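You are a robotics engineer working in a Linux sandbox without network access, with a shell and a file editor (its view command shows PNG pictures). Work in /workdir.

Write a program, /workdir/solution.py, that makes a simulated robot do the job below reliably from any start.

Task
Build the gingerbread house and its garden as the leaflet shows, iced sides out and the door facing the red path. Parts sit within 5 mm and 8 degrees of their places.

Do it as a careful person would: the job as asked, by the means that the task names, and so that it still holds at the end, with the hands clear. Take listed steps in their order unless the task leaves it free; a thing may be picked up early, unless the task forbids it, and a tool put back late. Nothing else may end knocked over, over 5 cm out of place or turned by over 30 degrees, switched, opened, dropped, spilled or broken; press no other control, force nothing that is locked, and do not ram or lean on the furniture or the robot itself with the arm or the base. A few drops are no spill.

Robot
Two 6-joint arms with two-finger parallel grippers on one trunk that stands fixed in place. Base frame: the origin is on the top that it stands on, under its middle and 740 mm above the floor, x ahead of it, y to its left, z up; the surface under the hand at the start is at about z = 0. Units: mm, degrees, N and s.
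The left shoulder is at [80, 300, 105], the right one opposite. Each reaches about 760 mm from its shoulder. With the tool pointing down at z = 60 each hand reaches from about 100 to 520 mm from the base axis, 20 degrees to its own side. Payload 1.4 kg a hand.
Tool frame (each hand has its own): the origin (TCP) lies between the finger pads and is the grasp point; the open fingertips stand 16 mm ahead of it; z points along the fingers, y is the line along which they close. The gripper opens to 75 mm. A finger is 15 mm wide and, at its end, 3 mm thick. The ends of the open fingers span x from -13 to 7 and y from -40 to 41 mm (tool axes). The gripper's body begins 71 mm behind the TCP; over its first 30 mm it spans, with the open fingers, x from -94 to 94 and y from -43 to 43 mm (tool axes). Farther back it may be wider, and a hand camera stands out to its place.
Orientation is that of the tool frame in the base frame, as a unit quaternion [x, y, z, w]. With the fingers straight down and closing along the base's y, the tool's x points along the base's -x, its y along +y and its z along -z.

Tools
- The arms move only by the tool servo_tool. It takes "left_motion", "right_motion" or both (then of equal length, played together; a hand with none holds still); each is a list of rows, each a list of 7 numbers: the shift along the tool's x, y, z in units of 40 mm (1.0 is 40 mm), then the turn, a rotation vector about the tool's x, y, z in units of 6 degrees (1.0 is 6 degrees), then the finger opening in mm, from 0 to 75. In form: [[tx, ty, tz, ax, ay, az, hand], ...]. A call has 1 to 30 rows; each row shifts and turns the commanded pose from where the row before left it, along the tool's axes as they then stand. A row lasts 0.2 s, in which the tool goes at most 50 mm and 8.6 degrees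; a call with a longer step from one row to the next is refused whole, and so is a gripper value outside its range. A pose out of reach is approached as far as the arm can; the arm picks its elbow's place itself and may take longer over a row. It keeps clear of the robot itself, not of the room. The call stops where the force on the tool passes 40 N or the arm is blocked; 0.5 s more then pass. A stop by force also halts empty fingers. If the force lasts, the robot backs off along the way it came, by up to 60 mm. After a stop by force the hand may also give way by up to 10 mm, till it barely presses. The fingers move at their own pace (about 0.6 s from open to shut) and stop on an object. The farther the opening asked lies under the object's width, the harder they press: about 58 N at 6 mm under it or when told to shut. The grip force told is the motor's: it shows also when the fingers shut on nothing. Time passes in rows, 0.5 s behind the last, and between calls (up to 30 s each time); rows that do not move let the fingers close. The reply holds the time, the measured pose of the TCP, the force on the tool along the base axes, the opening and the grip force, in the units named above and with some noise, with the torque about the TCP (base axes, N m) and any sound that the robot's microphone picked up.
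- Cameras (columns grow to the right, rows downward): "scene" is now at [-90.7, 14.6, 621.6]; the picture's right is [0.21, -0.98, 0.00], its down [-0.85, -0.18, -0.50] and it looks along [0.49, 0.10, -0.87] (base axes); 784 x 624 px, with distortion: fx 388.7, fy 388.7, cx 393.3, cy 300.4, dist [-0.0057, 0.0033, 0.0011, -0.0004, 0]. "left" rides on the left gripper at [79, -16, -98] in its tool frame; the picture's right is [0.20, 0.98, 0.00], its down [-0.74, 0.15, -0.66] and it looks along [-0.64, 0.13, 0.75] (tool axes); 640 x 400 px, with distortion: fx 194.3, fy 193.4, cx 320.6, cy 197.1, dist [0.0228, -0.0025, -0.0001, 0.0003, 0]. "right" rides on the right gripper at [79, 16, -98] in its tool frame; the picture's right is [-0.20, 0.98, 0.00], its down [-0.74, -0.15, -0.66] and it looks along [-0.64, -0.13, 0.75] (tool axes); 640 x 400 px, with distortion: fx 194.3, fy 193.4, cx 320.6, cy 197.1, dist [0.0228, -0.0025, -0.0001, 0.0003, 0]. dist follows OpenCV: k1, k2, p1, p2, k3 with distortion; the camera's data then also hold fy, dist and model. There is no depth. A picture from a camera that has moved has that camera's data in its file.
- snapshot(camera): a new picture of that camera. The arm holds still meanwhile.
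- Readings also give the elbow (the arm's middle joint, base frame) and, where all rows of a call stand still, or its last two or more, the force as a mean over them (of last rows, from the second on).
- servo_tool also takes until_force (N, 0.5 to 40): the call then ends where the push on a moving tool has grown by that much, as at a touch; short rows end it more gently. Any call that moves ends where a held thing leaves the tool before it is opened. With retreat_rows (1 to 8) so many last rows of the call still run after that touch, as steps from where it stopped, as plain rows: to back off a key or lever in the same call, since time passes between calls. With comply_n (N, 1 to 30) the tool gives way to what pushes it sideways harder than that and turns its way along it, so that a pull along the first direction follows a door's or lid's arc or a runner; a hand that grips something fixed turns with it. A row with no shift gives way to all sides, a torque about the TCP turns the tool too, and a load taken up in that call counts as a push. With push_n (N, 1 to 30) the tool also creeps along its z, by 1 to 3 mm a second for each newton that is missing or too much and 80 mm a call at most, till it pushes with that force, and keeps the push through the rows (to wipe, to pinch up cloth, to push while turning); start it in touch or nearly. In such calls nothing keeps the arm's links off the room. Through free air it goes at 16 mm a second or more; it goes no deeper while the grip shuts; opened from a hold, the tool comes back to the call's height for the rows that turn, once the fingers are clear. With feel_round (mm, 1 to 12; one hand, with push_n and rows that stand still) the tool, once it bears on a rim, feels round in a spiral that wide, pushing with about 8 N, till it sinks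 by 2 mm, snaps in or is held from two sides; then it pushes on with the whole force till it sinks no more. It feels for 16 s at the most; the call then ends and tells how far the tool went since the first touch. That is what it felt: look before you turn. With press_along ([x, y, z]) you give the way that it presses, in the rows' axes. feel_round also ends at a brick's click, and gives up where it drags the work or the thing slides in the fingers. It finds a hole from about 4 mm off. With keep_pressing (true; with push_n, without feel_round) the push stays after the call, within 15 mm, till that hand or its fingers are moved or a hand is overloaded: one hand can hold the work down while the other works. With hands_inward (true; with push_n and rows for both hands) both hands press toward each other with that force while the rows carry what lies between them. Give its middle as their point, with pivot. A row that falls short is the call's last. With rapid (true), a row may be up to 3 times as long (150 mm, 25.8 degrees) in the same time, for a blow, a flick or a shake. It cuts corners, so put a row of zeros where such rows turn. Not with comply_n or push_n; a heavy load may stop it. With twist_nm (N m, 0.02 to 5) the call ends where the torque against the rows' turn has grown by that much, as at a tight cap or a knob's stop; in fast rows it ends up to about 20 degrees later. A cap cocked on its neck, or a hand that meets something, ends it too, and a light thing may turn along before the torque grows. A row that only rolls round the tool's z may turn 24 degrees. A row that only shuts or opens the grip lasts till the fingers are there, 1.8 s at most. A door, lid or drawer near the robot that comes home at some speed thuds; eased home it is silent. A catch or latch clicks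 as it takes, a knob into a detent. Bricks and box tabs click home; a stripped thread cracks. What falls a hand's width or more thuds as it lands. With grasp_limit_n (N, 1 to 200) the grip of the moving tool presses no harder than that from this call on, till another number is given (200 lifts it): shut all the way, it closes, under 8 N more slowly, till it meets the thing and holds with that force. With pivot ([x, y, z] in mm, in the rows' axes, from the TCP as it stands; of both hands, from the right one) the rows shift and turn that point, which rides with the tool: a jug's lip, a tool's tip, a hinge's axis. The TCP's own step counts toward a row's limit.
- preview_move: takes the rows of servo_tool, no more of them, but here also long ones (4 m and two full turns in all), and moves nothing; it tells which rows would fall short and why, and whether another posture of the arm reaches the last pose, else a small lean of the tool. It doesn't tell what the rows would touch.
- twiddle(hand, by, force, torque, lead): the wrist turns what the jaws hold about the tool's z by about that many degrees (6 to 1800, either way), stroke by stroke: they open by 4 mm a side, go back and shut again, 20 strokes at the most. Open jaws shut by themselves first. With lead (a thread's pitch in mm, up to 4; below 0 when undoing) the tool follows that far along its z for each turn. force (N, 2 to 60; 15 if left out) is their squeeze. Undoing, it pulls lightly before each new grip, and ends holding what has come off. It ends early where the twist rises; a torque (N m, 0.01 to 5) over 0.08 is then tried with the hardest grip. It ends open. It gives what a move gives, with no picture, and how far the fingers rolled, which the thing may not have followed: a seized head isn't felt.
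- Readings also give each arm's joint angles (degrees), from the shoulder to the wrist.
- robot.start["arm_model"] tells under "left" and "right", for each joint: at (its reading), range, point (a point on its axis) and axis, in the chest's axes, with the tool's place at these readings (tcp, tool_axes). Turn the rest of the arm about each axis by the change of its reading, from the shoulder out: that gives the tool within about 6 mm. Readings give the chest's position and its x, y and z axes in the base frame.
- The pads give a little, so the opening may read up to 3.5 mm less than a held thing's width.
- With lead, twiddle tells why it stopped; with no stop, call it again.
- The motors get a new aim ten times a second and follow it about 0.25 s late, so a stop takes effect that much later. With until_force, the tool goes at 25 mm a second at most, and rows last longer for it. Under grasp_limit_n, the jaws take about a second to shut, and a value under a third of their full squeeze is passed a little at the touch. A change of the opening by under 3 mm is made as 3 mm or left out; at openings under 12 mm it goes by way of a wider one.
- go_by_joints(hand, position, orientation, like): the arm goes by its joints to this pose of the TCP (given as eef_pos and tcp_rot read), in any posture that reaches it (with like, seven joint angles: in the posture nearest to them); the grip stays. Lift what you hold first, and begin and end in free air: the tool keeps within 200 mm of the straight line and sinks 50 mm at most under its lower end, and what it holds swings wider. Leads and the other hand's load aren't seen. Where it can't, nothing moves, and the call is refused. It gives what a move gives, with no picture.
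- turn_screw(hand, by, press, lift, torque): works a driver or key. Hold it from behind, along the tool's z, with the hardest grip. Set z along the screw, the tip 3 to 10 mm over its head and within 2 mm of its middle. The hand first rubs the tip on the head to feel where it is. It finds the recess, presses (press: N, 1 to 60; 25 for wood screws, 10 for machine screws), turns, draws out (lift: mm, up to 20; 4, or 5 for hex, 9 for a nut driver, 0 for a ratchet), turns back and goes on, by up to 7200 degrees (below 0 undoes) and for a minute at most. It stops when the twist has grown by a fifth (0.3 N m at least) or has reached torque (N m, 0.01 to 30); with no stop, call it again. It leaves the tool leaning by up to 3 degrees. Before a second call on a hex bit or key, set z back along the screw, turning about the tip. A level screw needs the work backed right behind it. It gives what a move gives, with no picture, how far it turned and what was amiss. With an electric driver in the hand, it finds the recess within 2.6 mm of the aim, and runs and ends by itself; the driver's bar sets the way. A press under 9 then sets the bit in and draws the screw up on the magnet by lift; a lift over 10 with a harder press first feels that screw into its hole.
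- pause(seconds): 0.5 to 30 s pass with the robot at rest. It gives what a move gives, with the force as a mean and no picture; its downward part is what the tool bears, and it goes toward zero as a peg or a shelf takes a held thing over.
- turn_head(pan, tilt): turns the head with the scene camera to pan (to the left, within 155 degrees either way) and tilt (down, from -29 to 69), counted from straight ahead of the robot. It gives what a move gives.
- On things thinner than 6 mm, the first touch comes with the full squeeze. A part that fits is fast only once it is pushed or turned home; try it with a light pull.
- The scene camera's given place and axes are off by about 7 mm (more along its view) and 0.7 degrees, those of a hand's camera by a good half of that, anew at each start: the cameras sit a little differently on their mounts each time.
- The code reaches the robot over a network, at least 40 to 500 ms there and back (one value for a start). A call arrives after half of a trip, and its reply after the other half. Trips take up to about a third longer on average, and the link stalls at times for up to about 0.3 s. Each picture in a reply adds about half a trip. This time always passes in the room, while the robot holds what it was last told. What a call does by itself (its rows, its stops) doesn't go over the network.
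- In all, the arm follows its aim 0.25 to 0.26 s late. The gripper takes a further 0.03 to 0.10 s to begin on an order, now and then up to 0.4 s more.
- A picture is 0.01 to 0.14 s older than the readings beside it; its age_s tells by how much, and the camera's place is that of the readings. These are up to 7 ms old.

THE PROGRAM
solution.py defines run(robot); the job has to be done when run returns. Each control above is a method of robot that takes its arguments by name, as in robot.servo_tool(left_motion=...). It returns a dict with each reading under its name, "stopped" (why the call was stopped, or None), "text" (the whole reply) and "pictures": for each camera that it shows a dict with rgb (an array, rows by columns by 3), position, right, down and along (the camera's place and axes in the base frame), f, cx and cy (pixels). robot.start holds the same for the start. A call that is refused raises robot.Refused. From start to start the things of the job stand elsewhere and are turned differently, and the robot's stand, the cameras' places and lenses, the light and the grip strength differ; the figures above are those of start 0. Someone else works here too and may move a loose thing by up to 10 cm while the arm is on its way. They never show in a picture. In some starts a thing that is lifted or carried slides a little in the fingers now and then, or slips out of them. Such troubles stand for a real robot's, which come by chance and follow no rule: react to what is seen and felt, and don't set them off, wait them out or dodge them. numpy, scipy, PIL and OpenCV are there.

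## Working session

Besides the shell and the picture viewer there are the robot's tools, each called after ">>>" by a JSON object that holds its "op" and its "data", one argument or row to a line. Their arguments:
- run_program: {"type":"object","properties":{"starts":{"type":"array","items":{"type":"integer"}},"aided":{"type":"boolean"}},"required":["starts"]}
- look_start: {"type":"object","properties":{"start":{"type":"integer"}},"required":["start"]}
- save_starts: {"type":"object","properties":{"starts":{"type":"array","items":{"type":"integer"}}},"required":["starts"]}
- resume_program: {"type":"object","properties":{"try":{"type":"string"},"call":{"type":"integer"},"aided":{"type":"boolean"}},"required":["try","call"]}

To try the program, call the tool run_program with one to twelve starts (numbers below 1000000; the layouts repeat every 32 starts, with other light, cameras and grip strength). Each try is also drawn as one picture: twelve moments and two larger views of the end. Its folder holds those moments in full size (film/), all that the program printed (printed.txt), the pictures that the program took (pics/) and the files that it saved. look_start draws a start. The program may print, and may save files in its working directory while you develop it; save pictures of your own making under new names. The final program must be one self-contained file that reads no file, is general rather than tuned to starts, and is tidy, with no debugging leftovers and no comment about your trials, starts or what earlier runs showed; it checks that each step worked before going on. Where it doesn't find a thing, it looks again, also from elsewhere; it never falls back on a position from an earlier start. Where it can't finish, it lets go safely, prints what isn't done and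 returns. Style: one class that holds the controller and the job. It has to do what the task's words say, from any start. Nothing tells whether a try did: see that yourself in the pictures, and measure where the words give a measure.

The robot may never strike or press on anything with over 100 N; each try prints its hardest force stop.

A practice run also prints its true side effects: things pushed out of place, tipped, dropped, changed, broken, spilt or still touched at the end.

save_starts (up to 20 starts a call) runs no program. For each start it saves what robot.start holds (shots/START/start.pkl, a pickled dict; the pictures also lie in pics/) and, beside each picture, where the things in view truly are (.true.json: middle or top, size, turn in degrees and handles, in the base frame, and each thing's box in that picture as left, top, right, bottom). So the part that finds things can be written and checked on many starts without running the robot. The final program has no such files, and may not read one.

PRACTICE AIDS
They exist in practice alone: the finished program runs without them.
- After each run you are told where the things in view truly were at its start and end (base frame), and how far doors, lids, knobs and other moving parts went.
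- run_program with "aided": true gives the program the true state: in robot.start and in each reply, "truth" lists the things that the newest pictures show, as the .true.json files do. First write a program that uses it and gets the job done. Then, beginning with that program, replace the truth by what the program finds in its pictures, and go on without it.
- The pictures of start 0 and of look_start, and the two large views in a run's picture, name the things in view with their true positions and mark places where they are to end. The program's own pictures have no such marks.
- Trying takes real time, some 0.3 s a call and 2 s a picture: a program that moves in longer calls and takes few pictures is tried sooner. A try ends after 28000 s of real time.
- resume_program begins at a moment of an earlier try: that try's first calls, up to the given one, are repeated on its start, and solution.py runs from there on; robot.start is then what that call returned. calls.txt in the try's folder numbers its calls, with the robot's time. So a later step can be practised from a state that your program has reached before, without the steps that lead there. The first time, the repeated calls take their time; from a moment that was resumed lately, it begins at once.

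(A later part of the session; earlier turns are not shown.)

>>> {"op": "run_program", "data": {
  "starts": [26,27,28,29,30,31,257,266,268,277],
  "aided": false
}}

```text
start 26: the program ran to its end; ended at 1764 s after 951 calls; force stops 0; side effects: none; picture: runs/038_start26/film.png
truly, at the start (base frame, mm): snow board middle [346.0, 159.0, 9.0], turned -93.0 degrees; front gable middle [400.0, 565.0, 68.0], turned 4.0 degrees; side wall middle [410.0, 439.0, 40.0], turned 4.0 degrees; roof panel middle [421.0, 655.0, 13.0], turned 100.0 degrees; lower tree half middle [457.0, -39.0, 39.0], turned 0.0 degrees; upper tree half middle [457.0, -167.0, 45.0], turned 0.0 degrees; garden fence middle [381.0, -39.0, 27.0], turned 0.0 degrees; back gable middle [405.0, 503.0, 68.0], turned 4.0 degrees; side wall middle [414.0, 375.0, 40.0], turned 4.0 degrees; roof panel middle [156.0, 535.0, 26.0], turned 7.0 degrees; lower tree half middle [457.0, -103.0, 39.0], turned 0.0 degrees; upper tree half middle [457.0, -231.0, 45.0], turned 0.0 degrees; garden fence middle [381.0, -103.0, 27.0], turned 0.0 degrees; gingerbread man middle [381.0, -167.0, 37.0], turned 0.0 degrees; candy stick middle [235.0, -135.0, 26.0], turned -90.0 degrees; red lollipop middle [307.0, -315.0, 8.0], turned 120.0 degrees
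truly, at the end (base frame, mm): snow board middle [346.0, 159.0, 9.0], turned -93.0 degrees; front gable middle [313.0, 160.0, 70.0], turned -93.0 degrees; roof panel middle [375.0, 200.0, 108.0], turned 87.0 degrees; lower tree half middle [300.0, 267.0, 41.0], turned -93.0 degrees; upper tree half middle [300.0, 268.0, 59.0], turned -3.0 degrees; garden fence middle [259.0, 216.0, 29.0], turned -93.0 degrees; back gable middle [433.0, 155.0, 70.0], turned 87.0 degrees; roof panel middle [372.0, 114.0, 108.0], turned 87.0 degrees; lower tree half middle [288.0, 55.0, 41.0], turned 87.0 degrees; upper tree half middle [288.0, 55.0, 59.0], turned -3.0 degrees; garden fence middle [253.0, 110.0, 29.0], turned 87.0 degrees; gingerbread man middle [255.0, 163.0, 39.0], turned 86.0 degrees; candy stick middle [374.0, 157.0, 140.0], turned -3.0 degrees; red lollipop middle [371.0, 266.0, 40.0], turned 20.0 degrees; orange lollipop middle [426.0, 263.0, 40.0], turned 5.0 degrees; yellow gumdrop middle [344.0, 49.0, 21.0], turned -87.0 degrees
Trying again: the roof has moved
The house and its garden are built.

start 27: the program ran to its end; ended at 1967 s after 1057 calls; force stops 0; side effects: none; picture: runs/038_start27/film.png
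truly, at the start (base frame, mm): snow board middle [310.0, 181.0, 9.0], turned -86.0 degrees; front gable middle [381.0, 589.0, 68.0], turned 7.0 degrees; side wall middle [395.0, 463.0, 40.0], turned 7.0 degrees; roof panel middle [214.0, 171.0, 31.0], turned -143.0 degrees; lower tree half middle [457.0, -39.0, 39.0], turned 0.0 degrees; upper tree half middle [457.0, -167.0, 45.0], turned 0.0 degrees; garden fence middle [381.0, -39.0, 27.0], turned 0.0 degrees; back gable middle [388.0, 526.0, 68.0], turned 7.0 degrees; side wall middle [403.0, 399.0, 40.0], turned 7.0 degrees; roof panel middle [180.0, 490.0, 29.0], turned 150.0 degrees; lower tree half middle [457.0, -103.0, 39.0], turned 0.0 degrees; upper tree half middle [457.0, -231.0, 45.0], turned 0.0 degrees; garden fence middle [381.0, -103.0, 27.0], turned 0.0 degrees; gingerbread man middle [381.0, -167.0, 37.0], turned 0.0 degrees; candy stick middle [235.0, -135.0, 26.0], turned -90.0 degrees; red lollipop middle [427.0, -329.0, 8.0], turned -89.0 degrees
truly, at the end (base frame, mm): snow board middle [310.0, 181.0, 9.0], turned -86.0 degrees; front gable middle [277.0, 179.0, 70.0], turned -86.0 degrees; side wall middle [334.0, 234.0, 42.0], turned -176.0 degrees; roof panel middle [341.0, 141.0, 108.0], turned 94.0 degrees; lower tree half middle [252.0, 284.0, 41.0], turned -86.0 degrees; upper tree half middle [252.0, 284.0, 59.0], turned 4.0 degrees; garden fence middle [216.0, 227.0, 29.0], turned -86.0 degrees; back gable middle [397.0, 188.0, 70.0], turned 94.0 degrees; roof panel middle [334.0, 226.0, 108.0], turned 94.0 degrees; lower tree half middle [267.0, 70.0, 41.0], turned 94.0 degrees; upper tree half middle [266.0, 70.0, 59.0], turned 4.0 degrees; garden fence middle [224.0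, 121.0, 29.0], turned 95.0 degrees; gingerbread man middle [221.0, 173.0, 39.0], turned 94.0 degrees; candy stick middle [339.0, 184.0, 140.0], turned 4.0 degrees; red lollipop middle [323.0, 290.0, 40.0], turned -18.0 degrees; orange lollipop middle [377.0, 294.0, 40.0], turned 25.0 degrees
The house and its garden are built.

start 28: the program ran to its end; ended at 1589 s after 848 calls; force stops 0; side effects: none; picture: runs/038_start28/film.png
truly, at the start (base frame, mm): snow board middle [345.0, -140.0, 9.0], turned -90.0 degrees; front gable middle [430.0, 249.0, 68.0], turned 0.0 degrees; side wall middle [430.0, 123.0, 40.0], turned 0.0 degrees; roof panel middle [208.0, 16.0, 29.0], turned -70.0 degrees; lower tree half middle [457.0, -339.0, 39.0], turned 0.0 degrees; upper tree half middle [457.0, -467.0, 45.0], turned 0.0 degrees; garden fence middle [381.0, -339.0, 27.0], turned 0.0 degrees; back gable middle [430.0, 187.0, 68.0], turned 0.0 degrees; side wall middle [430.0, 59.0, 40.0], turned 0.0 degrees; roof panel middle [279.0, 219.0, 29.0], turned -90.0 degrees; lower tree half middle [457.0, -403.0, 39.0], turned 0.0 degrees; upper tree half middle [457.0, -531.0, 45.0], turned 0.0 degrees; garden fence middle [381.0, -403.0, 27.0], turned 0.0 degrees; gingerbread man middle [381.0, -467.0, 37.0], turned 0.0 degrees; candy stick middle [235.0, -435.0, 26.0], turned -90.0 degrees; red lollipop middle [145.0, -555.0, 8.0], turned -103.0 degrees
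truly, at the end (base frame, mm): snow board middle [345.0, -140.0, 9.0], turned -90.0 degrees; front gable middle [312.0, -141.0, 70.0], turned -90.0 degrees; roof panel middle [371.0, -183.0, 108.0], turned -89.0 degrees; lower tree half middle [293.0, -35.0, 41.0], turned 90.0 degrees; upper tree half middle [293.0, -35.0, 59.0], turned 0.0 degrees; garden fence middle [254.0, -89.0, 29.0], turned 90.0 degrees; back gable middle [432.0, -139.0, 70.0], turned 90.0 degrees; roof panel middle [372.0, -97.0, 108.0], turned -89.0 degrees; lower tree half middle [293.0, -247.0, 41.0], turned 90.0 degrees; upper tree half middle [292.0, -248.0, 59.0], turned 0.0 degrees; garden fence middle [255.0, -193.0, 29.0], turned 90.0 degrees; gingerbread man middle [255.0, -141.0, 39.0], turned 90.0 degrees; candy stick middle [372.0, -140.0, 140.0], turned 1.0 degrees; red lollipop middle [365.0, -32.0, 40.0], turned 67.0 degrees; orange lollipop middle [420.0, -32.0, 40.0], turned 51.0 degrees; yellow gumdrop middle [349.0, -250.0, 21.0], turned -16.0 degrees
The house and its garden are built.

start 29: the program ran to its end; ended at 1993 s after 1231 calls; force stops 0; side effects: none; picture: runs/038_start29/film.png
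truly, at the start (base frame, mm): snow board middle [330.0, 160.0, 9.0], turned -93.0 degrees; front gable middle [388.0, 565.0, 68.0], turned 7.0 degrees; side wall middle [403.0, 439.0, 40.0], turned 7.0 degrees; roof panel middle [242.0, 224.0, 31.0], turned -68.0 degrees; lower tree half middle [457.0, -39.0, 39.0], turned 0.0 degrees; upper tree half middle [457.0, -167.0, 45.0], turned 0.0 degrees; garden fence middle [381.0, -39.0, 27.0], turned 0.0 degrees; back gable middle [396.0, 503.0, 68.0], turned 7.0 degrees; side wall middle [410.0, 376.0, 40.0], turned 7.0 degrees; roof panel middle [183.0, 542.0, 29.0], turned 58.0 degrees; lower tree half middle [457.0, -103.0, 39.0], turned 0.0 degrees; upper tree half middle [457.0, -231.0, 45.0], turned 0.0 degrees; garden fence middle [381.0, -103.0, 27.0], turned 0.0 degrees; gingerbread man middle [381.0, -167.0, 37.0], turned 0.0 degrees; candy stick middle [235.0, -135.0, 26.0], turned -90.0 degrees; red lollipop middle [539.0, -237.0, 8.0], turned 114.0 degrees
truly, at the end (base frame, mm): snow board middle [330.0, 160.0, 9.0], turned -93.0 degrees; front gable middle [297.0, 162.0, 70.0], turned -93.0 degrees; roof panel middle [355.0, 116.0, 108.0], turned 87.0 degrees; lower tree half middle [284.0, 269.0, 41.0], turned -93.0 degrees; upper tree half middle [285.0, 269.0, 59.0], turned -3.0 degrees; garden fence middle [243.0, 217.0, 29.0], turned -93.0 degrees; back gable middle [417.0, 156.0, 70.0], turned 87.0 degrees; roof panel middle [360.0, 202.0, 108.0], turned 87.0 degrees; lower tree half middle [273.0, 57.0, 41.0], turned 87.0 degrees; upper tree half middle [273.0, 57.0, 59.0], turned -3.0 degrees; garden fence middle [237.0, 112.0, 29.0], turned 87.0 degrees; gingerbread man middle [240.0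, 165.0, 39.0], turned 87.0 degrees; candy stick middle [361.0, 159.0, 140.0], turned -3.0 degrees; red lollipop middle [539.0, -237.0, 8.0], turned 114.0 degrees; orange lollipop middle [150.0, -116.0, 8.0], turned -80.0 degrees; yellow gumdrop middle [328.0, 50.0, 21.0], turned 0.0 degrees
rop to its place
Trying again: no way to take the purple gumdrop to its place
Trying again: no way to take the purple gumdrop to its place
Trying again: the roof slipped out of the left hand
Trying again: the roof is not where it was seen
Trying again: the left arm fell short
Trying again: the left arm would meet the robot
Trying again: the left arm would meet the robot
Trying again: the left arm would meet the robot
Trying again: the left arm would meet the robot
Trying again: the left arm would meet the robot
Trying again: the left arm would meet the robot
Trying again: the left arm would meet the robot
Trying again: the left arm would meet the robot
Trying again: the left arm would meet the robot
Trying again: the left arm would meet the robot
Trying again: the left arm would meet the robot
Trying again: the left arm would meet the robot
Trying again: the left arm would meet the robot
Trying again: the left arm would meet the robot
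Trying again: the left arm would meet the robot
Trying again: the left arm would meet the robot
Trying again: the left arm would meet the robot
Trying again: the left arm would meet the robot
Trying again: the left arm would meet the robot
Trying again: no way to take the green gumdrop to its place
Trying again: the left arm would meet the robot
Trying again: the left arm would meet the robot
Trying again: the left arm would meet the robot
Trying again: the left arm fell short
Trying again: the left arm fell short
Trying again: the left arm would meet the robot
Trying again: the left arm would meet the robot
Trying again: the left arm would meet the robot
Trying again: the left arm would meet the robot
Trying again: the left arm would meet the robot
Trying again: the left arm would meet the robot
Trying again: the left arm would meet the robot
Trying again: the left arm would meet the robot
Trying again: the left arm would meet the robot
Trying again: the left arm would meet the robot
Trying again: the left arm would meet the robot
Trying again: the left arm would meet the robot
Trying again: the left arm would meet the robot
Trying again: the left arm would meet the robot
Trying again: the left arm would meet the robot
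Trying again: the left arm would meet the robot
Trying again: the left arm would meet the robot
Trying again: the left arm would meet the robot
Trying again: the left arm would meet the robot
Trying again: no way to take the green gumdrop to its place
Not in place: orange lollipop, red lollipop, green gumdrop

start 30: the program ran to its end; ended at 1963 s after 1069 calls; force stops 0; side effects: none; picture: runs/038_start30/film.png
truly, at the start (base frame, mm): snow board middle [315.0, 114.0, 9.0], turned -87.0 degrees; front gable middle [386.0, 521.0, 68.0], turned 4.0 degrees; side wall middle [396.0, 395.0, 40.0], turned 4.0 degrees; roof panel middle [174.0, 57.0, 24.0], turned -6.0 degrees; lower tree half middle [457.0, -89.0, 39.0], turned 0.0 degrees; upper tree half middle [457.0, -217.0, 45.0], turned 0.0 degrees; garden fence middle [381.0, -89.0, 27.0], turned 0.0 degrees; back gable middle [391.0, 459.0, 68.0], turned 4.0 degrees; side wall middle [400.0, 331.0, 40.0], turned 4.0 degrees; roof panel middle [218.0, 509.0, 29.0], turned 65.0 degrees; lower tree half middle [457.0, -153.0, 39.0], turned 0.0 degrees; upper tree half middle [457.0, -281.0, 45.0], turned 0.0 degrees; garden fence middle [381.0, -153.0, 27.0], turned 0.0 degrees; gingerbread man middle [381.0, -217.0, 37.0], turned 0.0 degrees; candy stick middle [235.0, -185.0, 26.0], turned -90.0 degrees; red lollipop middle [326.0, -355.0, 8.0], turned 106.0 degrees
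truly, at the end (base frame, mm): snow board middle [315.0, 114.0, 9.0], turned -87.0 degrees; front gable middle [282.0, 113.0, 70.0], turned -87.0 degrees; roof panel middle [346.0, 73.0, 108.0], turned -87.0 degrees; lower tree half middle [258.0, 216.0, 41.0], turned -87.0 degrees; upper tree half middle [259.0, 215.0, 59.0], turned 3.0 degrees; garden fence middle [222.0, 162.0, 29.0], turned -87.0 degrees; back gable middle [403.0, 119.0, 70.0], turned 93.0 degrees; roof panel middle [342.0, 158.0, 108.0], turned 93.0 degrees; lower tree half middle [268.0, 6.0, 41.0], turned 93.0 degrees; upper tree half middle [268.0, 6.0, 59.0], turned 3.0 degrees; garden fence middle [227.0, 57.0, 29.0], turned 93.0 degrees; gingerbread man middle [225.0, 109.0, 39.0], turned 93.0 degrees; candy stick middle [343.0, 116.0, 140.0], turned 3.0 degrees; red lollipop middle [330.0, 222.0, 40.0], turned -15.0 degrees; orange lollipop middle [384.0, 224.0, 40.0], turned -3.0 degrees; yellow gumdrop middle [322.0, 4.0, 21.0], turned -94.0 degrees
Trying again: the left arm would meet the robot
The house and its garden are built.

start 31: the program ran to its end; ended at 2129 s after 1166 calls; force stops 0; side effects: none; picture: runs/038_start31/film.png
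truly, at the start (base frame, mm): snow board middle [310.0, -144.0, 9.0], turned -90.0 degrees; front gable middle [420.0, 261.0, 68.0], turned -4.0 degrees; side wall middle [410.0, 135.0, 40.0], turned -4.0 degrees; roof panel middle [162.0, -47.0, 25.0], turned -106.0 degrees; lower tree half middle [457.0, -339.0, 39.0], turned 0.0 degrees; upper tree half middle [457.0, -467.0, 45.0], turned 0.0 degrees; garden fence middle [381.0, -339.0, 27.0], turned 0.0 degrees; back gable middle [415.0, 199.0, 68.0], turned -4.0 degrees; side wall middle [406.0, 71.0, 40.0], turned -4.0 degrees; roof panel middle [208.0, 241.0, 29.0], turned -92.0 degrees; lower tree half middle [457.0, -403.0, 39.0], turned 0.0 degrees; upper tree half middle [457.0, -531.0, 45.0], turned 0.0 degrees; garden fence middle [381.0, -403.0, 27.0], turned 0.0 degrees; gingerbread man middle [381.0, -467.0, 37.0], turned 0.0 degrees; candy stick middle [235.0, -435.0, 26.0], turned -90.0 degrees; red lollipop middle [246.0, -631.0, 8.0], turned 126.0 degrees
truly, at the end (base frame, mm): snow board middle [310.0, -144.0, 9.0], turned -90.0 degrees; front gable middle [277.0, -143.0, 70.0], turned -91.0 degrees; roof panel middle [338.0, -186.0, 108.0], turned 90.0 degrees; lower tree half middle [258.0, -37.0, 41.0], turned 90.0 degrees; upper tree half middle [258.0, -36.0, 59.0], turned 0.0 degrees; garden fence middle [220.0, -92.0, 29.0], turned 90.0 degrees; back gable middle [397.0, -143.0, 70.0], turned 90.0 degrees; roof panel middle [339.0, -100.0, 108.0], turned -90.0 degrees; lower tree half middle [257.0, -251.0, 41.0], turned 90.0 degrees; upper tree half middle [257.0, -250.0, 59.0], turned 1.0 degrees; garden fence middle [219.0, -197.0, 29.0], turned 90.0 degrees; gingerbread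 man middle [220.0, -144.0, 39.0], turned 90.0 degrees; candy stick middle [335.0, -143.0, 140.0], turned 0.0 degrees; red lollipop middle [330.0, -37.0, 40.0], turned 92.0 degrees; orange lollipop middle [386.0, -36.0, 40.0], turned -43.0 degrees; yellow gumdrop middle [313.0, -254.0, 21.0], turned 58.0 degrees
The house and its garden are built.

start 257: the program ran to its end; ended at 2029 s after 1060 calls; force stops 0; side effects: none; picture: runs/038_start257/film.png
truly, at the start (base frame, mm): snow board middle [308.0, 167.0, 9.0], turned -93.0 degrees; front gable middle [416.0, 550.0, 68.0], turned -3.0 degrees; side wall middle [409.0, 424.0, 40.0], turned -3.0 degrees; roof panel middle [236.0, 312.0, 30.0], turned -133.0 degrees; lower tree half middle [457.0, -39.0, 39.0], turned 0.0 degrees; upper tree half middle [457.0, -167.0, 45.0], turned 0.0 degrees; garden fence middle [381.0, -39.0, 27.0], turned 0.0 degrees; back gable middle [412.0, 488.0, 68.0], turned -3.0 degrees; side wall middle [405.0, 360.0, 40.0], turned -3.0 degrees; roof panel middle [216.0, 613.0, 26.0], turned -135.0 degrees; lower tree half middle [457.0, -103.0, 39.0], turned 0.0 degrees; upper tree half middle [457.0, -231.0, 45.0], turned 0.0 degrees; garden fence middle [381.0, -103.0, 27.0], turned 0.0 degrees; gingerbread man middle [381.0, -167.0, 37.0], turned 0.0 degrees; candy stick middle [235.0, -135.0, 26.0], turned -90.0 degrees; red lollipop middle [427.0, -279.0, 16.0], turned -35.0 degrees
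truly, at the end (base frame, mm): snow board middle [308.0, 167.0, 9.0], turned -93.0 degrees; front gable middle [276.0, 169.0, 70.0], turned -93.0 degrees; roof panel middle [335.0, 123.0, 108.0], turned 87.0 degrees; lower tree half middle [263.0, 275.0, 41.0], turned -93.0 degrees; upper tree half middle [264.0, 275.0, 59.0], turned -3.0 degrees; garden fence middle [222.0, 224.0, 29.0], turned -93.0 degrees; back gable middle [396.0, 162.0, 70.0], turned 86.0 degrees; side wall middle [334.0, 114.0, 42.0], turned -4.0 degrees; roof panel middle [341.0, 208.0, 108.0], turned 87.0 degrees; lower tree half middle [250.0, 65.0, 41.0], turned 87.0 degrees; upper tree half middle [250.0, 65.0, 59.0], turned -3.0 degrees; garden fence middle [215.0, 119.0, 29.0], turned 87.0 degrees; gingerbread man middle [219.0, 172.0, 39.0], turned 86.0 degrees; candy stick middle [338.0, 166.0, 140.0], turned -3.0 degrees; red lollipop middle [334.0, 273.0, 40.0], turned 108.0 degrees; orange lollipop middle [390.0, 271.0, 40.0], turned 0.0 degrees
Trying again: the roof is not where it was seen
The house and its garden are built.

start 266: the program ran to its end; ended at 2621 s after 1399 calls; force stops 0; side effects: none; picture: runs/038_start266/film.png
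truly, at the start (base frame, mm): snow board middle [339.0, 171.0, 9.0], turned -103.0 degrees; front gable middle [401.0, 570.0, 68.0], turned -2.0 degrees; side wall middle [397.0, 443.0, 40.0], turned -2.0 degrees; roof panel middle [231.0, 152.0, 31.0], turned -153.0 degrees; lower tree half middle [457.0, -39.0, 39.0], turned 0.0 degrees; upper tree half middle [457.0, -167.0, 45.0], turned 0.0 degrees; garden fence middle [381.0, -39.0, 27.0], turned 0.0 degrees; back gable middle [399.0, 507.0, 68.0], turned -2.0 degrees; side wall middle [394.0, 379.0, 40.0], turned -2.0 degrees; roof panel middle [206.0, 601.0, 29.0], turned -154.0 degrees; lower tree half middle [457.0, -103.0, 39.0], turned 0.0 degrees; upper tree half middle [457.0, -231.0, 45.0], turned 0.0 degrees; garden fence middle [381.0, -103.0, 27.0], turned 0.0 degrees; gingerbread man middle [381.0, -167.0, 37.0], turned 0.0 degrees; candy stick middle [235.0, -135.0, 26.0], turned -90.0 degrees; red lollipop middle [577.0, -153.0, 8.0], turned 81.0 degrees
truly, at the end (base frame, mm): snow board middle [340.0, 171.0, 9.0], turned -103.0 degrees; front gable middle [308.0, 179.0, 70.0], turned -104.0 degrees; roof panel middle [356.0, 124.0, 108.0], turned 77.0 degrees; lower tree half middle [314.0, 285.0, 41.0], turned 76.0 degrees; upper tree half middle [314.0, 285.0, 59.0], turned -14.0 degrees; garden fence middle [264.0, 243.0, 29.0], turned -105.0 degrees; back gable middle [425.0, 151.0, 70.0], turned 76.0 degrees; side wall middle [356.0, 114.0, 42.0], turned -14.0 degrees; roof panel middle [378.0, 207.0, 108.0], turned 77.0 degrees; lower tree half middle [265.0, 80.0, 41.0], turned 77.0 degrees; upper tree half middle [264.0, 80.0, 59.0], turned -13.0 degrees; garden fence middle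 [240.0, 142.0, 29.0], turned 77.0 degrees; gingerbread man middle [251.0, 191.0, 39.0], turned 77.0 degrees; candy stick middle [368.0, 165.0, 140.0], turned -13.0 degrees; red lollipop middle [384.0, 272.0, 40.0], turned -20.0 degrees; orange lollipop middle [438.0, 258.0, 40.0], turned 52.0 degrees
 its place
Trying again: no way to take the front gable to its place
Trying again: no way to take the front gable to its place
Trying again: no way to take the front gable to its place
Trying again: the right arm cannot reach that far
Trying again: no way to take the lower tree to its place
Trying again: no way to take the lower tree to its place
Trying again: no way to take the lower tree to its place
Trying again: no way to take the lower tree to its place
Trying again: no way to take the lower tree to its place
Trying again: no way to take the lower tree to its place
Trying again: no way to take the lower tree to its place
Trying again: no way to take the lower tree to its place
Trying again: no way to take the lower tree to its place
Trying again: no way to take the upper tree to its place
Trying again: no way to take the upper tree to its place
Trying again: no way to take the upper tree to its place
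Trying again: no way to take the upper tree to its place
Trying again: no way to take the upper tree to its place
Trying again: no way to take the upper tree to its place
Trying again: no way to take the upper tree to its place
Trying again: no way to take the upper tree to its place
Trying again: no way to take the upper tree to its place
Trying again: no way to take the upper tree to its place
Trying again: no way to take the upper tree to its place
Trying again: no way to take the upper tree to its place
Trying again: no way to take the upper tree to its place
Trying again: no way to take the upper tree to its place
Trying again: no way to take the fence to its place
Trying again: no way to take the fence to its place
Trying again: no way to take the fence to its place
Trying again: no way to take the fence to its place
Trying again: no way to take the fence to its place
Trying again: no way to take the fence to its place
Trying again: no way to take the fence to its place
Trying again: no way to take the fence to its place
Trying again: no way to take the fence to its place
Trying again: no way to take the man to its place
Trying again: no way to take the man to its place
Trying again: no way to take the man to its place
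Trying again: no way to take the man to its place
Trying again: no way to take the man to its place
Trying again: no way to take the man to its place
Trying again: no way to take the man to its place
Trying again: no way to take the man to its place
Trying again: no way to take the man to its place
The house and its garden are built.

start 268: the program ran to its end; ended at 2425 s after 1332 calls; force stops 0; side effects: none; picture: runs/038_start268/film.png
truly, at the start (base frame, mm): snow board middle [335.0, 164.0, 9.0], turned -82.0 degrees; front gable middle [402.0, 562.0, 68.0], turned -5.0 degrees; side wall middle [390.0, 436.0, 40.0], turned -5.0 degrees; roof panel middle [254.0, 126.0, 31.0], turned 17.0 degrees; lower tree half middle [457.0, -39.0, 39.0], turned 0.0 degrees; upper tree half middle [457.0, -167.0, 45.0], turned 0.0 degrees; garden fence middle [381.0, -39.0, 27.0], turned 0.0 degrees; back gable middle [396.0, 500.0, 68.0], turned -5.0 degrees; side wall middle [384.0, 372.0, 40.0], turned -5.0 degrees; roof panel middle [220.0, 578.0, 29.0], turned 45.0 degrees; lower tree half middle [457.0, -103.0, 39.0], turned 0.0 degrees; upper tree half middle [457.0, -231.0, 45.0], turned 0.0 degrees; garden fence middle [381.0, -103.0, 27.0], turned 0.0 degrees; gingerbread man middle [381.0, -167.0, 37.0], turned 0.0 degrees; candy stick middle [235.0, -135.0, 26.0], turned -90.0 degrees; red lollipop middle [543.0, -119.0, 8.0], turned 6.0 degrees
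truly, at the end (base frame, mm): snow board middle [335.0, 164.0, 9.0], turned -82.0 degrees; front gable middle [303.0, 160.0, 70.0], turned -82.0 degrees; roof panel middle [368.0, 126.0, 108.0], turned -82.0 degrees; lower tree half middle [269.0, 263.0, 41.0], turned -82.0 degrees; upper tree half middle [271.0, 263.0, 59.0], turned 9.0 degrees; garden fence middle [239.0, 204.0, 29.0], turned -81.0 degrees; back gable middle [422.0, 178.0, 70.0], turned 98.0 degrees; roof panel middle [356.0, 212.0, 108.0], turned 98.0 degrees; lower tree half middle [298.0, 53.0, 41.0], turned 98.0 degrees; upper tree half middle [299.0, 53.0, 59.0], turned 8.0 degrees; garden fence middle [252.0, 100.0, 29.0], turned 98.0 degrees; gingerbread man middle [246.0, 151.0, 39.0], turned 98.0 degrees; candy stick middle [362.0, 169.0, 140.0], turned 8.0 degrees; red lollipop middle [340.0, 274.0, 40.0], turned -3.0 degrees; orange lollipop middle [394.0, 282.0, 40.0], turned -29.0 degrees; yellow gumdrop middle [354.0, 57.0, 21.0], turned 178.0 degrees
Trying again: the right arm fell short
The house and its garden are built.

start 277: the program ran to its end; ended at 2019 s after 1041 calls; force stops 0; side effects: none; picture: runs/038_start277/film.png
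truly, at the start (base frame, mm): snow board middle [345.0, 160.0, 9.0], turned -90.0 degrees; front gable middle [423.0, 546.0, 68.0], turned 2.0 degrees; side wall middle [427.0, 420.0, 40.0], turned 2.0 degrees; roof panel middle [199.0, 109.0, 25.0], turned -63.0 degrees; lower tree half middle [457.0, -39.0, 39.0], turned 0.0 degrees; upper tree half middle [457.0, -167.0, 45.0], turned 0.0 degrees; garden fence middle [381.0, -39.0, 27.0], turned 0.0 degrees; back gable middle [425.0, 484.0, 68.0], turned 2.0 degrees; side wall middle [428.0, 356.0, 40.0], turned 2.0 degrees; roof panel middle [184.0, 469.0, 27.0], turned -173.0 degrees; lower tree half middle [457.0, -103.0, 39.0], turned 0.0 degrees; upper tree half middle [457.0, -231.0, 45.0], turned 0.0 degrees; garden fence middle [381.0, -103.0, 27.0], turned 0.0 degrees; gingerbread man middle [381.0, -167.0, 37.0], turned 0.0 degrees; candy stick middle [235.0, -135.0, 26.0], turned -90.0 degrees; red lollipop middle [494.0, -329.0, 8.0], turned -82.0 degrees
truly, at the end (base frame, mm): snow board middle [345.0, 160.0, 9.0], turned -90.0 degrees; front gable middle [312.0, 160.0, 70.0], turned -90.0 degrees; side wall middle [373.0, 213.0, 42.0], turned 180.0 degrees; roof panel middle [373.0, 117.0, 108.0], turned 90.0 degrees; lower tree half middle [293.0, 265.0, 41.0], turned -90.0 degrees; upper tree half middle [294.0, 266.0, 59.0], turned 0.0 degrees; garden fence middle [255.0, 213.0, 29.0], turned -90.0 degrees; back gable middle [432.0, 160.0, 70.0], turned 90.0 degrees; roof panel middle [374.0, 203.0, 108.0], turned 90.0 degrees; lower tree half middle [294.0, 54.0, 41.0], turned 90.0 degrees; upper tree half middle [294.0, 54.0, 59.0], turned 0.0 degrees; garden fence middle [255.0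, 107.0, 29.0], turned 90.0 degrees; gingerbread man middle [255.0, 161.0, 39.0], turned 90.0 degrees; candy stick middle [374.0, 160.0, 140.0], turned 0.0 degrees; red lollipop middle [366.0, 268.0, 40.0], turned 10.0 degrees; orange lollipop middle [420.0, 269.0, 40.0], turned 96.0 degrees
Trying again: the roof is not where it was seen
Trying again: the right arm would meet the robot
The house and its garden are built.
```

```bash
cd /workdir; cmp solution.py backup/house_038.py && echo same; for s in 29 266; do echo == $s; uniq -c runs/038_start$s/printed.txt; done; ls runs/038_start29 runs/038_start29/pics | head -30
```

```text
same
== 29
      1 Trying again: the left arm fell short
     23 Trying again: the left arm would meet the robot
      3 Trying again: no way to take the green gumdrop to its place
      6 Trying again: the left arm would meet the robot
      3 Trying again: no way to take the purple gumdrop to its place
      1 Trying again: the roof slipped out of the left hand
      1 Trying again: the roof is not where it was seen
      1 Trying again: the left arm fell short
     19 Trying again: the left arm would meet the robot
      1 Trying again: no way to take the green gumdrop to its place
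      3 Trying again: the left arm would meet the robot
      2 Trying again: the left arm fell short
     19 Trying again: the left arm would meet the robot
      1 Trying again: no way to take the green gumdrop to its place
      1 Not in place: orange lollipop, red lollipop, green gumdrop
== 266
      4 Trying again: no way to take the roof to its place
      1 Trying again: the roof is not where it was seen
      9 Trying again: no way to take the front gable to its place
      1 Trying again: the right arm cannot reach that far
      9 Trying again: no way to take the lower tree to its place
     14 Trying again: no way to take the upper tree to its place
      9 Trying again: no way to take the fence to its place
      9 Trying again: no way to take the man to its place
      1 The house and its garden are built.
runs/038_start29:
calls.txt
film
film.png
pics
printed.txt
solution.py

runs/038_start29/pics:
000_left.json
000_left.png
000_right.json
000_right.png
000_scene.json
000_scene.png
010_scene.json
010_scene.png
011_scene.json
011_scene.png
013_scene.json
013_scene.png
015_scene.json
015_scene.png
019_left.json
019_left.png
022_left.json
022_left.png
026_left.json
026_left.png
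029_left.json
```

View /workdir/runs/038_start29/film.png

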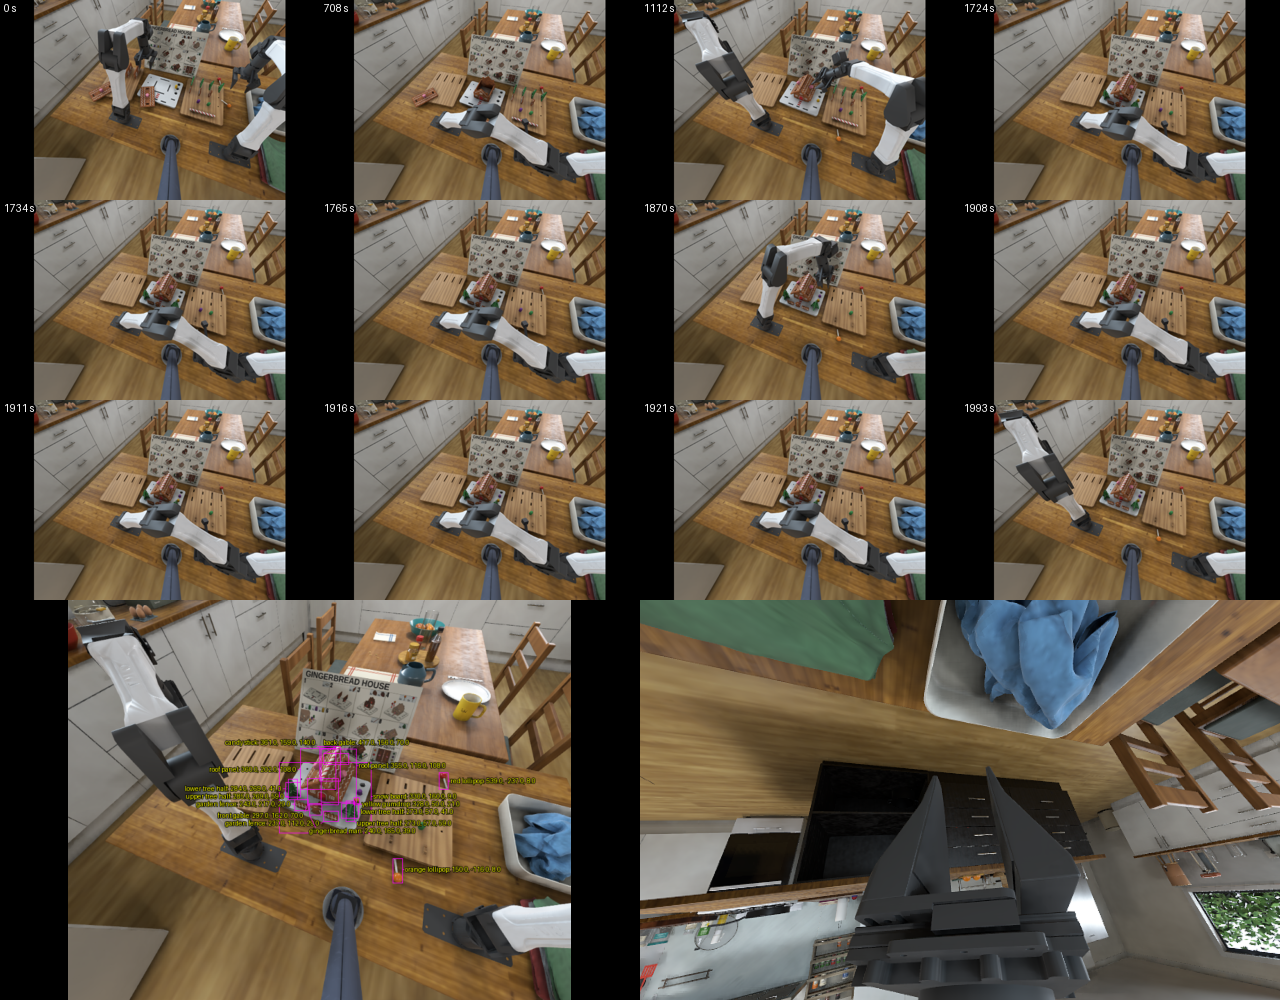

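View /workdir/runs/038_start266/film.png

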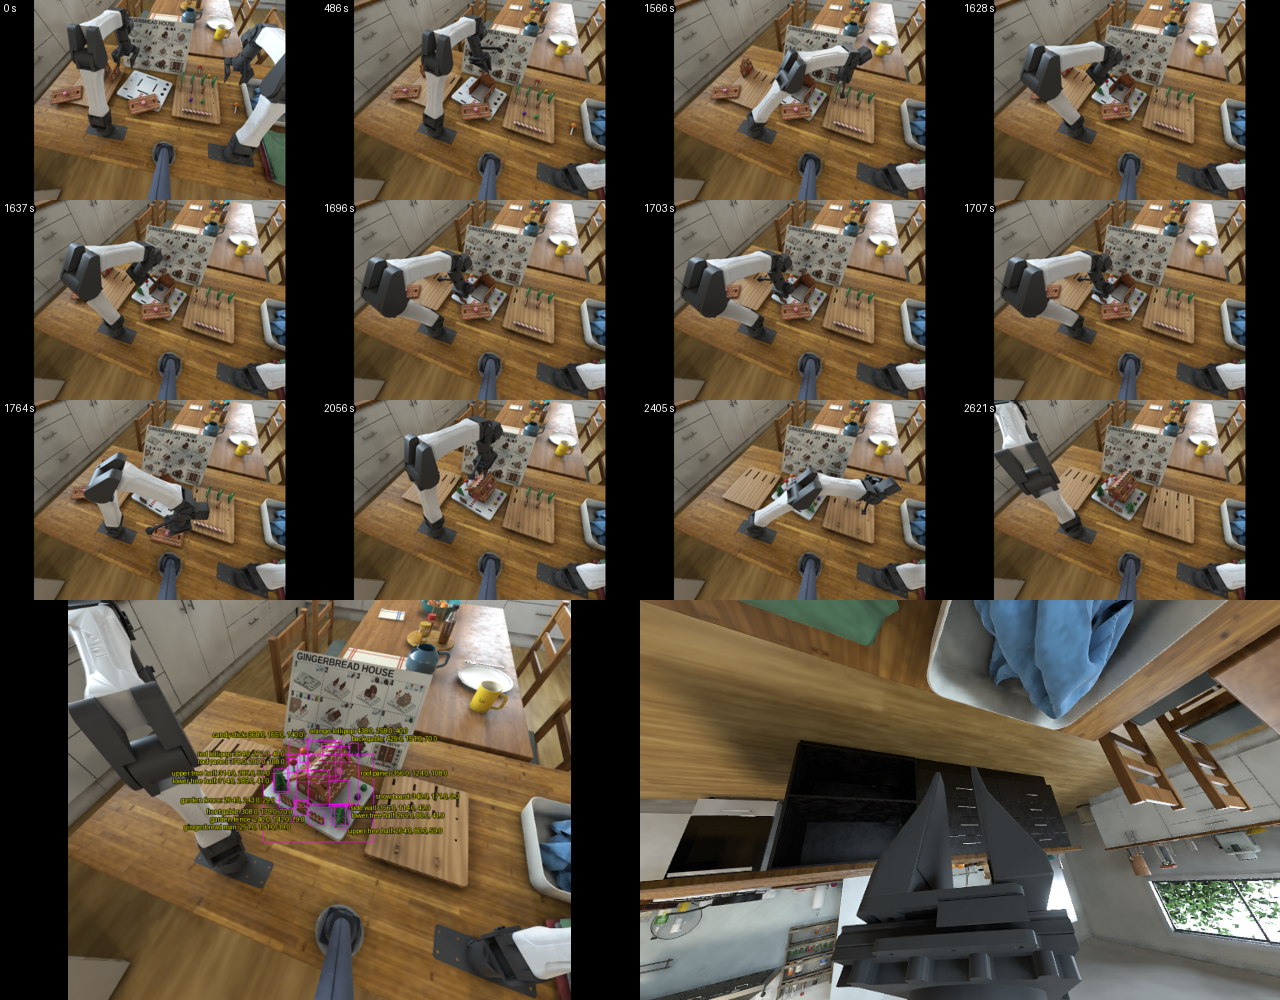

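```bash
cd /workdir; ls -l --time-style=full-iso runs/038_start29/calls.txt runs/038_start266/calls.txt; head -5 runs/038_start29/calls.txt | cut -c1-200; grep -n "preview" runs/038_start29/calls.txt | wc -l; awk '{print}' runs/038_start29/calls.txt | cut -c1-110 | sed -n '290,420p'
```

```text
-rw-r--r-- 1 agent agent 32522 1970-01-01 00:00:00.000000000 +0000 runs/038_start266/calls.txt
-rw-r--r-- 1 agent agent 28886 1970-01-01 00:00:00.000000000 +0000 runs/038_start29/calls.txt
1 4.0 s servo_tool
2 8.0 s servo_tool
3 8.2 s preview_move
4 11.4 s servo_tool
5 11.5 s preview_move
357
290 521.7 s servo_tool
291 525.5 s servo_tool
292 525.6 s snapshot
293 526.1 s preview_move
294 532.9 s servo_tool
295 534.4 s servo_tool
296 534.5 s snapshot
297 537.4 s servo_tool
298 537.5 s snapshot
299 540.2 s servo_tool
300 540.3 s snapshot
301 543.0 s servo_tool
302 543.1 s snapshot
303 545.8 s servo_tool
304 548.5 s servo_tool
305 551.9 s servo_tool
306 554.5 s servo_tool
307 554.6 s snapshot
308 555.9 s servo_tool
309 557.1 s servo_tool
310 560.6 s servo_tool
311 560.7 s snapshot
312 561.1 s snapshot
313 561.7 s preview_move
314 566.7 s servo_tool
315 567.1 s preview_move
316 570.7 s servo_tool
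317 570.8 s snapshot
318 571.9 s preview_move
319 574.9 s servo_tool
320 575.0 s snapshot
321 575.6 s preview_move
322 579.0 s servo_tool
323 579.1 s snapshot
324 594.8 s preview_move
325 598.0 s servo_tool
326 598.1 s snapshot
327 601.5 s servo_tool
328 601.6 s snapshot
329 604.2 s servo_tool
330 606.3 s servo_tool
331 609.5 s servo_tool
332 609.6 s snapshot
333 610.2 s preview_move
334 616.8 s servo_tool
335 618.0 s servo_tool
336 618.1 s snapshot
337 621.2 s servo_tool
338 621.3 s snapshot
339 623.9 s servo_tool
340 624.0 s snapshot
341 627.1 s servo_tool
342 627.2 s snapshot
343 628.4 s servo_tool
344 629.5 s servo_tool
345 632.7 s servo_tool
346 632.8 s snapshot
347 633.6 s preview_move
348 636.2 s servo_tool
349 636.3 s snapshot
350 637.5 s preview_move
351 641.5 s servo_tool
352 641.6 s snapshot
353 642.2 s preview_move
354 645.9 s servo_tool
355 646.0 s snapshot
356 647.3 s preview_move
357 653.6 s servo_tool
358 653.8 s preview_move
359 660.4 s servo_tool
360 663.6 s servo_tool
361 663.7 s snapshot
362 665.1 s servo_tool
363 665.3 s snapshot
364 665.9 s preview_move
365 666.1 s preview_move
366 666.3 s preview_move
367 666.4 s snapshot
368 667.0 s preview_move
369 667.2 s preview_move
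370 667.5 s preview_move
371 667.6 s snapshot
372 668.2 s preview_move
373 668.4 s preview_move
374 668.7 s preview_move
375 668.8 s snapshot
376 669.4 s preview_move
377 669.6 s preview_move
378 669.8 s preview_move
379 669.9 s snapshot
380 670.6 s preview_move
381 670.8 s preview_move
382 671.0 s preview_move
383 671.1 s snapshot
384 671.7 s preview_move
385 671.9 s preview_move
386 672.1 s preview_move
387 672.2 s snapshot
388 672.9 s preview_move
389 673.1 s preview_move
390 673.3 s preview_move
391 673.4 s snapshot
392 674.1 s preview_move
393 674.3 s preview_move
394 674.5 s preview_move
395 674.6 s snapshot
396 675.3 s preview_move
397 675.5 s preview_move
398 675.7 s preview_move
399 675.8 s snapshot
400 676.5 s preview_move
401 676.7 s preview_move
402 676.9 s preview_move
403 677.0 s snapshot
404 677.7 s preview_move
405 677.9 s preview_move
406 678.1 s preview_move
407 678.2 s snapshot
408 678.9 s preview_move
409 679.1 s preview_move
410 679.3 s preview_move
411 679.4 s snapshot
412 680.0 s preview_move
413 680.2 s preview_move
414 680.5 s preview_move
415 680.6 s snapshot
416 681.2 s preview_move
417 681.4 s preview_move
418 681.6 s preview_move
419 681.7 s snapshot
420 682.3 s preview_move
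```

```bash
cd /workdir; cat src/7_motion.py
```

```text
    # ------------------------------------------------------------ moving

    def read(self, reply):
        for hand, arm in self.arms.items():
            self.track_arm(arm, read_joints(hand, reply))
            arm.width, arm.squeeze = reply[hand + "_gripper_width"], reply[hand + "_grip_force"]

    def has_hold(self, arm):
        return arm.width > 2.5 and arm.squeeze > 3.5

    def rows(self, arm, path):
        poses = tool_pose(arm.side, np.vstack([arm.command, path]))
        steps = [to_twist(step) / ROW_UNITS for step in inverse(poses[:-1]) @ poses[1:]]
        return {arm.name + "_motion": [[*map(float, step), float(arm.opening)] for step in steps]}

    def permitted(self, arm, path):
        """Whether the robot can follow the path without meeting itself."""
        picks = np.linspace(0, len(path) - 1, min(len(path), 30)).round().astype(int)
        return "would meet" not in self.robot.preview_move(**self.rows(arm, path[picks]))["text"]

    def play(self, arm, path, **options):
        """Commands the joint angles of the path, one row each."""
        for start in range(0, len(path), 30):
            piece = path[start:start + 30]
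            reply = self.robot.servo_tool(**self.rows(arm, piece), **options)
            self.read(reply)
            arm.command = piece[-1]
            short = "out of reach" in reply["text"]
            for halted in self.arms.values() if reply["stopped"] else [arm] * short:
                halted.command, halted.trust = halted.joints, 0.0
            for holder in self.arms.values():
                if holder.held and not self.has_hold(holder):
                    self.lose(holder)
            if reply["stopped"]:
                raise Trouble(f"the {arm.name} arm {reply['stopped']}")
            if short:
                raise Hemmed(f"the {arm.name} arm fell short")

    def shaken(self, path, strengths):
        """The path with a dither that frees the joints from their friction."""
        dither = np.outer(strengths * (-1.0) ** np.arange(len(path)), DITHER)
        room = np.maximum(np.minimum(path - JOINT_LOW, JOINT_HIGH - path), 0)
        return path + np.clip(dither, -room, room)

    def settle(self, arm, path, strengths, free=True):
        """Plays the path, and lets the dither die away at its end so that the arm rests where it is told to be. In
        free air that also shows where the robot takes its command to be, which is otherwise only summed up."""
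        rest = np.tile(path[-1], (8, 1))
        strengths = np.r_[np.broadcast_to(strengths, len(path)), np.linspace(1, 0, 8)]
        self.play(arm, self.shaken(np.vstack([path, rest]), strengths))
        if free:
            miss = arm.joints - arm.command
            arm.command, arm.trust = arm.command + (1 - arm.trust * (length(miss * JOINT_REACH) < 5)) * miss, 0.6

    def glide(self, arm, pose, step=7.0, free=True):
        """Takes the tool along a straight line to the pose."""
        start = self.arm_pose(arm, arm.command)
        twist = to_twist(inverse(start) @ pose)
        count = int(max(length(twist[:3]) / step, length(twist[3:]) / (1.8 * DEGREE))) + 1
        path = np.array([self.aim(arm, start @ from_twist(share * twist)) for share in np.arange(1, count + 1) / count])
        if joint_room(path, bend=6).min() < 0:
            raise Trouble(f"the {arm.name} arm cannot reach that far")
        self.settle(arm, path, 0.85, free)

    def obstacles(self, *ignored):
        things = self.known() + [part for part in self.parts if part.ghost and not part.found]
        things = [thing for thing in things if not any(thing is other for other in ignored)]
        return self.surroundings + [(thing.shape, self.where(thing)) for thing in things]

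    def clearance(self, balls, obstacles, robot=TRUNK_BALLS, most=45.0, table=True):
        """The least gap, up to a limit, between each set of balls and the table, the obstacles and the robot."""
        centres, radii = balls[..., :3].reshape(-1, 3), balls[..., 3].ravel()
        gaps = np.minimum(centres[:, 2] - radii, most) if table else np.full(len(radii), most)
        low, high = centres - (radii + most)[:, None], centres + (radii + most)[:, None]
        floor, roof = low.min(0), high.max(0)
        for form, pose in obstacles:
            hull = apply(pose, form.hull)
            if (hull.min(0) < roof).all() and (hull.max(0) > floor).all():
                near = np.flatnonzero(((low < hull.max(0)) & (high > hull.min(0))).all(1))
                gaps[near] = np.minimum(gaps[near], surface_distance(form, apply(inverse(pose), centres[near])) - radii[near])
        for *centre, radius in robot[((robot[:, :3] + robot[:, 3:] > floor) & (robot[:, :3] - robot[:, 3:] < roof)).all(1)]:
            near = np.flatnonzero((low[:, 2] < centre[2] + radius) & (np.abs(centres[:, 1] - centre[1]) < radius + 2 * most))
            gaps[near] = np.minimum(gaps[near], length(centres[near] - centre) - radius - radii[near])
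        return gaps.reshape(balls.shape[:-1]).min(-1)

    def self_gap(self, arm, joints, both=True):
        """The room between the hand's bounds and the robot, with or without its other arm, at each posture."""
        other = self.other(arm)
        robot = [link_balls(other.side, other.joints), carried(tool_pose(other.side, other.joints), HAND_BOUNDS)]
        robot = np.vstack([TRUNK_BALLS, *robot * both])
        balls = np.concatenate([carried(tool_pose(arm.side, joints), HAND_BOUNDS), link_balls(arm.side, joints)[:, 4:]], 1)
        return np.minimum(self.clearance(balls, [], robot, table=False), fold_gap(arm.side, joints, HAND_BOUNDS))

    def arm_clearance(self, arm, joints, berth=0.0):
        """The room around the arm and what it holds at each of these joint readings; the robot itself is given
        a wider berth if asked."""
        own = self.self_gap(arm, joints) + 14 - berth
        joints = joints + self.joint_error(arm, joints.mean(0))
        balls = hand_balls(arm.side, arm.width if arm.held else max(arm.width, arm.opening))
        if arm.held:
            balls = np.vstack([balls, specks(apply(arm.jaws.pose @ arm.held.pose, arm.held.shape.hull))])
        tools, folded = from_twist(arm.errors[24:]) @ tool_pose(arm.side, joints), fold_gap(arm.side, joints, balls)
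        balls = np.concatenate([carried(tools, balls), link_balls(arm.side, joints)[:, 4:]], 1)
        other = self.other(arm)
        robot = [TRUNK_BALLS, link_balls(other.side, other.joints), carried(self.where(other), HAND_BOUNDS)]
        return np.min([self.clearance(balls, self.obstacles(arm.held), np.vstack(robot)), 2 * folded, own], 0)

    def leg(self, arm, start, goal, ends, berth):
        """Closely spaced joint readings from start to goal, the room at each, and a cost that grows with tightness.
        Less room will do near the ends of the whole way, given as (tool position, room there)."""
        distance = length((goal - start) * JOINT_REACH)
        path = np.linspace(start, goal, int(distance / 14) + 2)
        gaps, tips = self.arm_clearance(arm, path, berth), tool_pose(arm.side, path)[:, :3, 3]
        needed = np.min([np.minimum(min(0.6 * gap, gap - 2) + 0.04 * length(tips - tip), 14) for tip, gap in ends], 0)
        tightness = np.mean((np.maximum(30 - gaps, 0) / 8) ** 2)
        return Record(path=path, gaps=gaps, cost=30 + distance * (1 + tightness) if (gaps > needed).all() else np.inf)

    def raised(self, arm, joints):
        """Postures with the tool higher up."""
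        pose = tool_pose(arm.side, joints)
        lifted = solve_joints(arm.side, shift(0, 0, np.array([25, 55, 90, 140])) @ pose)
        backed = solve_joints(arm.side, pose @ shift(0, 0, np.array([-35, -80])))
        leaned = joints + [(0, -s, e, p, 0, 0) for s, e, p in ((5, 1, 0), (10, 4, 2), (17, 7, 0), (28, 14, 0))]
        upright = [(joints[0] + pan, *fold, 0, joints[5]) for pan in (-20, 0, 20) for fold in ((-25, 85, 80), (5, 55, 80))]
        return np.vstack([lifted, backed, leaned, upright])

    def route(self, arm, goal, berth):
        """A clear way through joint space: the cheapest chain of legs over raised and random postures."""
        nodes = np.array([arm.command, goal])
        ends = list(zip(tool_pose(arm.side, nodes)[:, :3, 3], self.arm_clearance(arm, nodes, berth)))
        extra, legs = np.vstack([self.raised(arm, joints) for joints in nodes]), {}
        for _ in range(5):
            extra = extra[joint_room(extra) > 2]
            if len(extra):
                nodes = np.vstack([nodes, extra[self.arm_clearance(arm, extra, berth) > min(ends[0][1], ends[1][1], 14) - 1]])
            guesses = cdist(nodes * JOINT_REACH, nodes * JOINT_REACH) + 30
            heights = tool_pose(arm.side, nodes)[:, 2, 3]
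            doubts = 0.05 + np.exp(-(heights + heights[:, None]) / 160)
            for trial in range(70):
                costs = guesses * (1 + trial * doubts)
                for pair, leg in legs.items():
                    costs[pair] = leg.cost
                before, chain = dijkstra(costs, indices=0, return_predecessors=True)[1], [1]
                while chain[0] > 0:
                    chain.insert(0, before[chain[0]])
                if chain[0] < 0:
                    break
                untried = [pair for pair in zip(chain, chain[1:]) if pair not in legs]
                if not untried:
                    return [legs[pair] for pair in zip(chain, chain[1:])]
                for pair in untried:
                    legs[pair] = self.leg(arm, *nodes[list(pair)], ends, berth)
            extra = nodes[self.random.integers(len(nodes), size=30)]
            extra = extra + self.random.normal((0, -6, 2, 0, 0, 0), 10, (30, 6)) * self.random.uniform(0.2, 1.3, (30, 1))
        raise Hemmed(f"no clear way for the {arm.name} arm")

    def paced(self, arm, legs):
        """Rows of joint readings and the room there; slow where there is little room, and toward the end."""
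        rows = []
        for leg in legs:
            poses = tool_pose(arm.side, leg.path)
            steps = inverse(poses[:-1]) @ poses[1:]
            sweeps = Rotation.from_matrix(steps[:, :3, :3]).magnitude() / DEGREE
            gaps = np.minimum(leg.gaps[1:], leg.gaps[:-1])
            times = np.max([length(steps[:, :3, 3]) / np.clip(gaps, 8, 42), sweeps / np.clip(gaps / 4, 2.5, 7.5),
                            np.abs(np.diff(leg.path[:, :3], axis=0)).max(1) / 5], 0)
            if leg is legs[-1]:
                times *= 1 + 2 * np.exp(-np.cumsum(times[::-1])[::-1] / 0.8)
            clock = np.r_[0, np.cumsum(times + 1e-6)]
            ticks = np.linspace(0, clock[-1], int(clock[-1]) + 2)[1:]
            rows += list(np.transpose([np.interp(ticks, clock, column) for column in np.c_[leg.path, leg.gaps].T]))
        return np.array(rows)

    def back_off(self, arm):
        """Moves the arm a little away from the robot itself, if it is near it."""
        if self.self_gap(arm, arm.command[None])[0] < 18:
            goals = arm.command + np.clip(self.random.normal(0, 15, (300, 6)) / JOINT_REACH, -6, 6)
            gaps = self.arm_clearance(arm, np.vstack([arm.command, goals]))
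            goals = goals[(joint_room(goals) > 1) & (gaps[1:] > gaps[0])]
            for goal in goals[np.argsort(-self.self_gap(arm, goals))][:8] if len(goals) else ():
                path = np.linspace(arm.command, goal, 4)[1:]
                if self.permitted(arm, path):
                    return self.play(arm, path)

    def travel(self, arm, goal, settle=False, beyond=()):
        """Goes to the joint readings by a clear way, with dither where there is little room. The robot has to
        permit that way, and the postures beyond it."""
        for berth in (0, 15, 30):
            rows = self.paced(arm, self.route(arm, goal, berth))
            if self.permitted(arm, np.vstack([rows[:, :6], *beyond])):
                break
            self.back_off(arm)
        else:
            raise Hemmed(f"the {arm.name} arm would meet the robot")
        strengths = np.r_[0.6 * (rows[:-1, 6] < 13), 0]
        arm.way_back = np.vstack([rows[-2::-1, :6], arm.command])
        if settle:
            self.settle(arm, rows[:, :6], strengths)
        else:
            self.play(arm, self.shaken(rows[:, :6], strengths))

    def park(self, arm):
        posture = PARK * [arm.side, 1, 1, 1, 1, 1]
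        if np.abs(arm.command - posture).max() > 3:
            self.travel(arm, posture)

    def make_room(self, arm):
        if not self.other(arm).held:
            self.park(self.other(arm))
```

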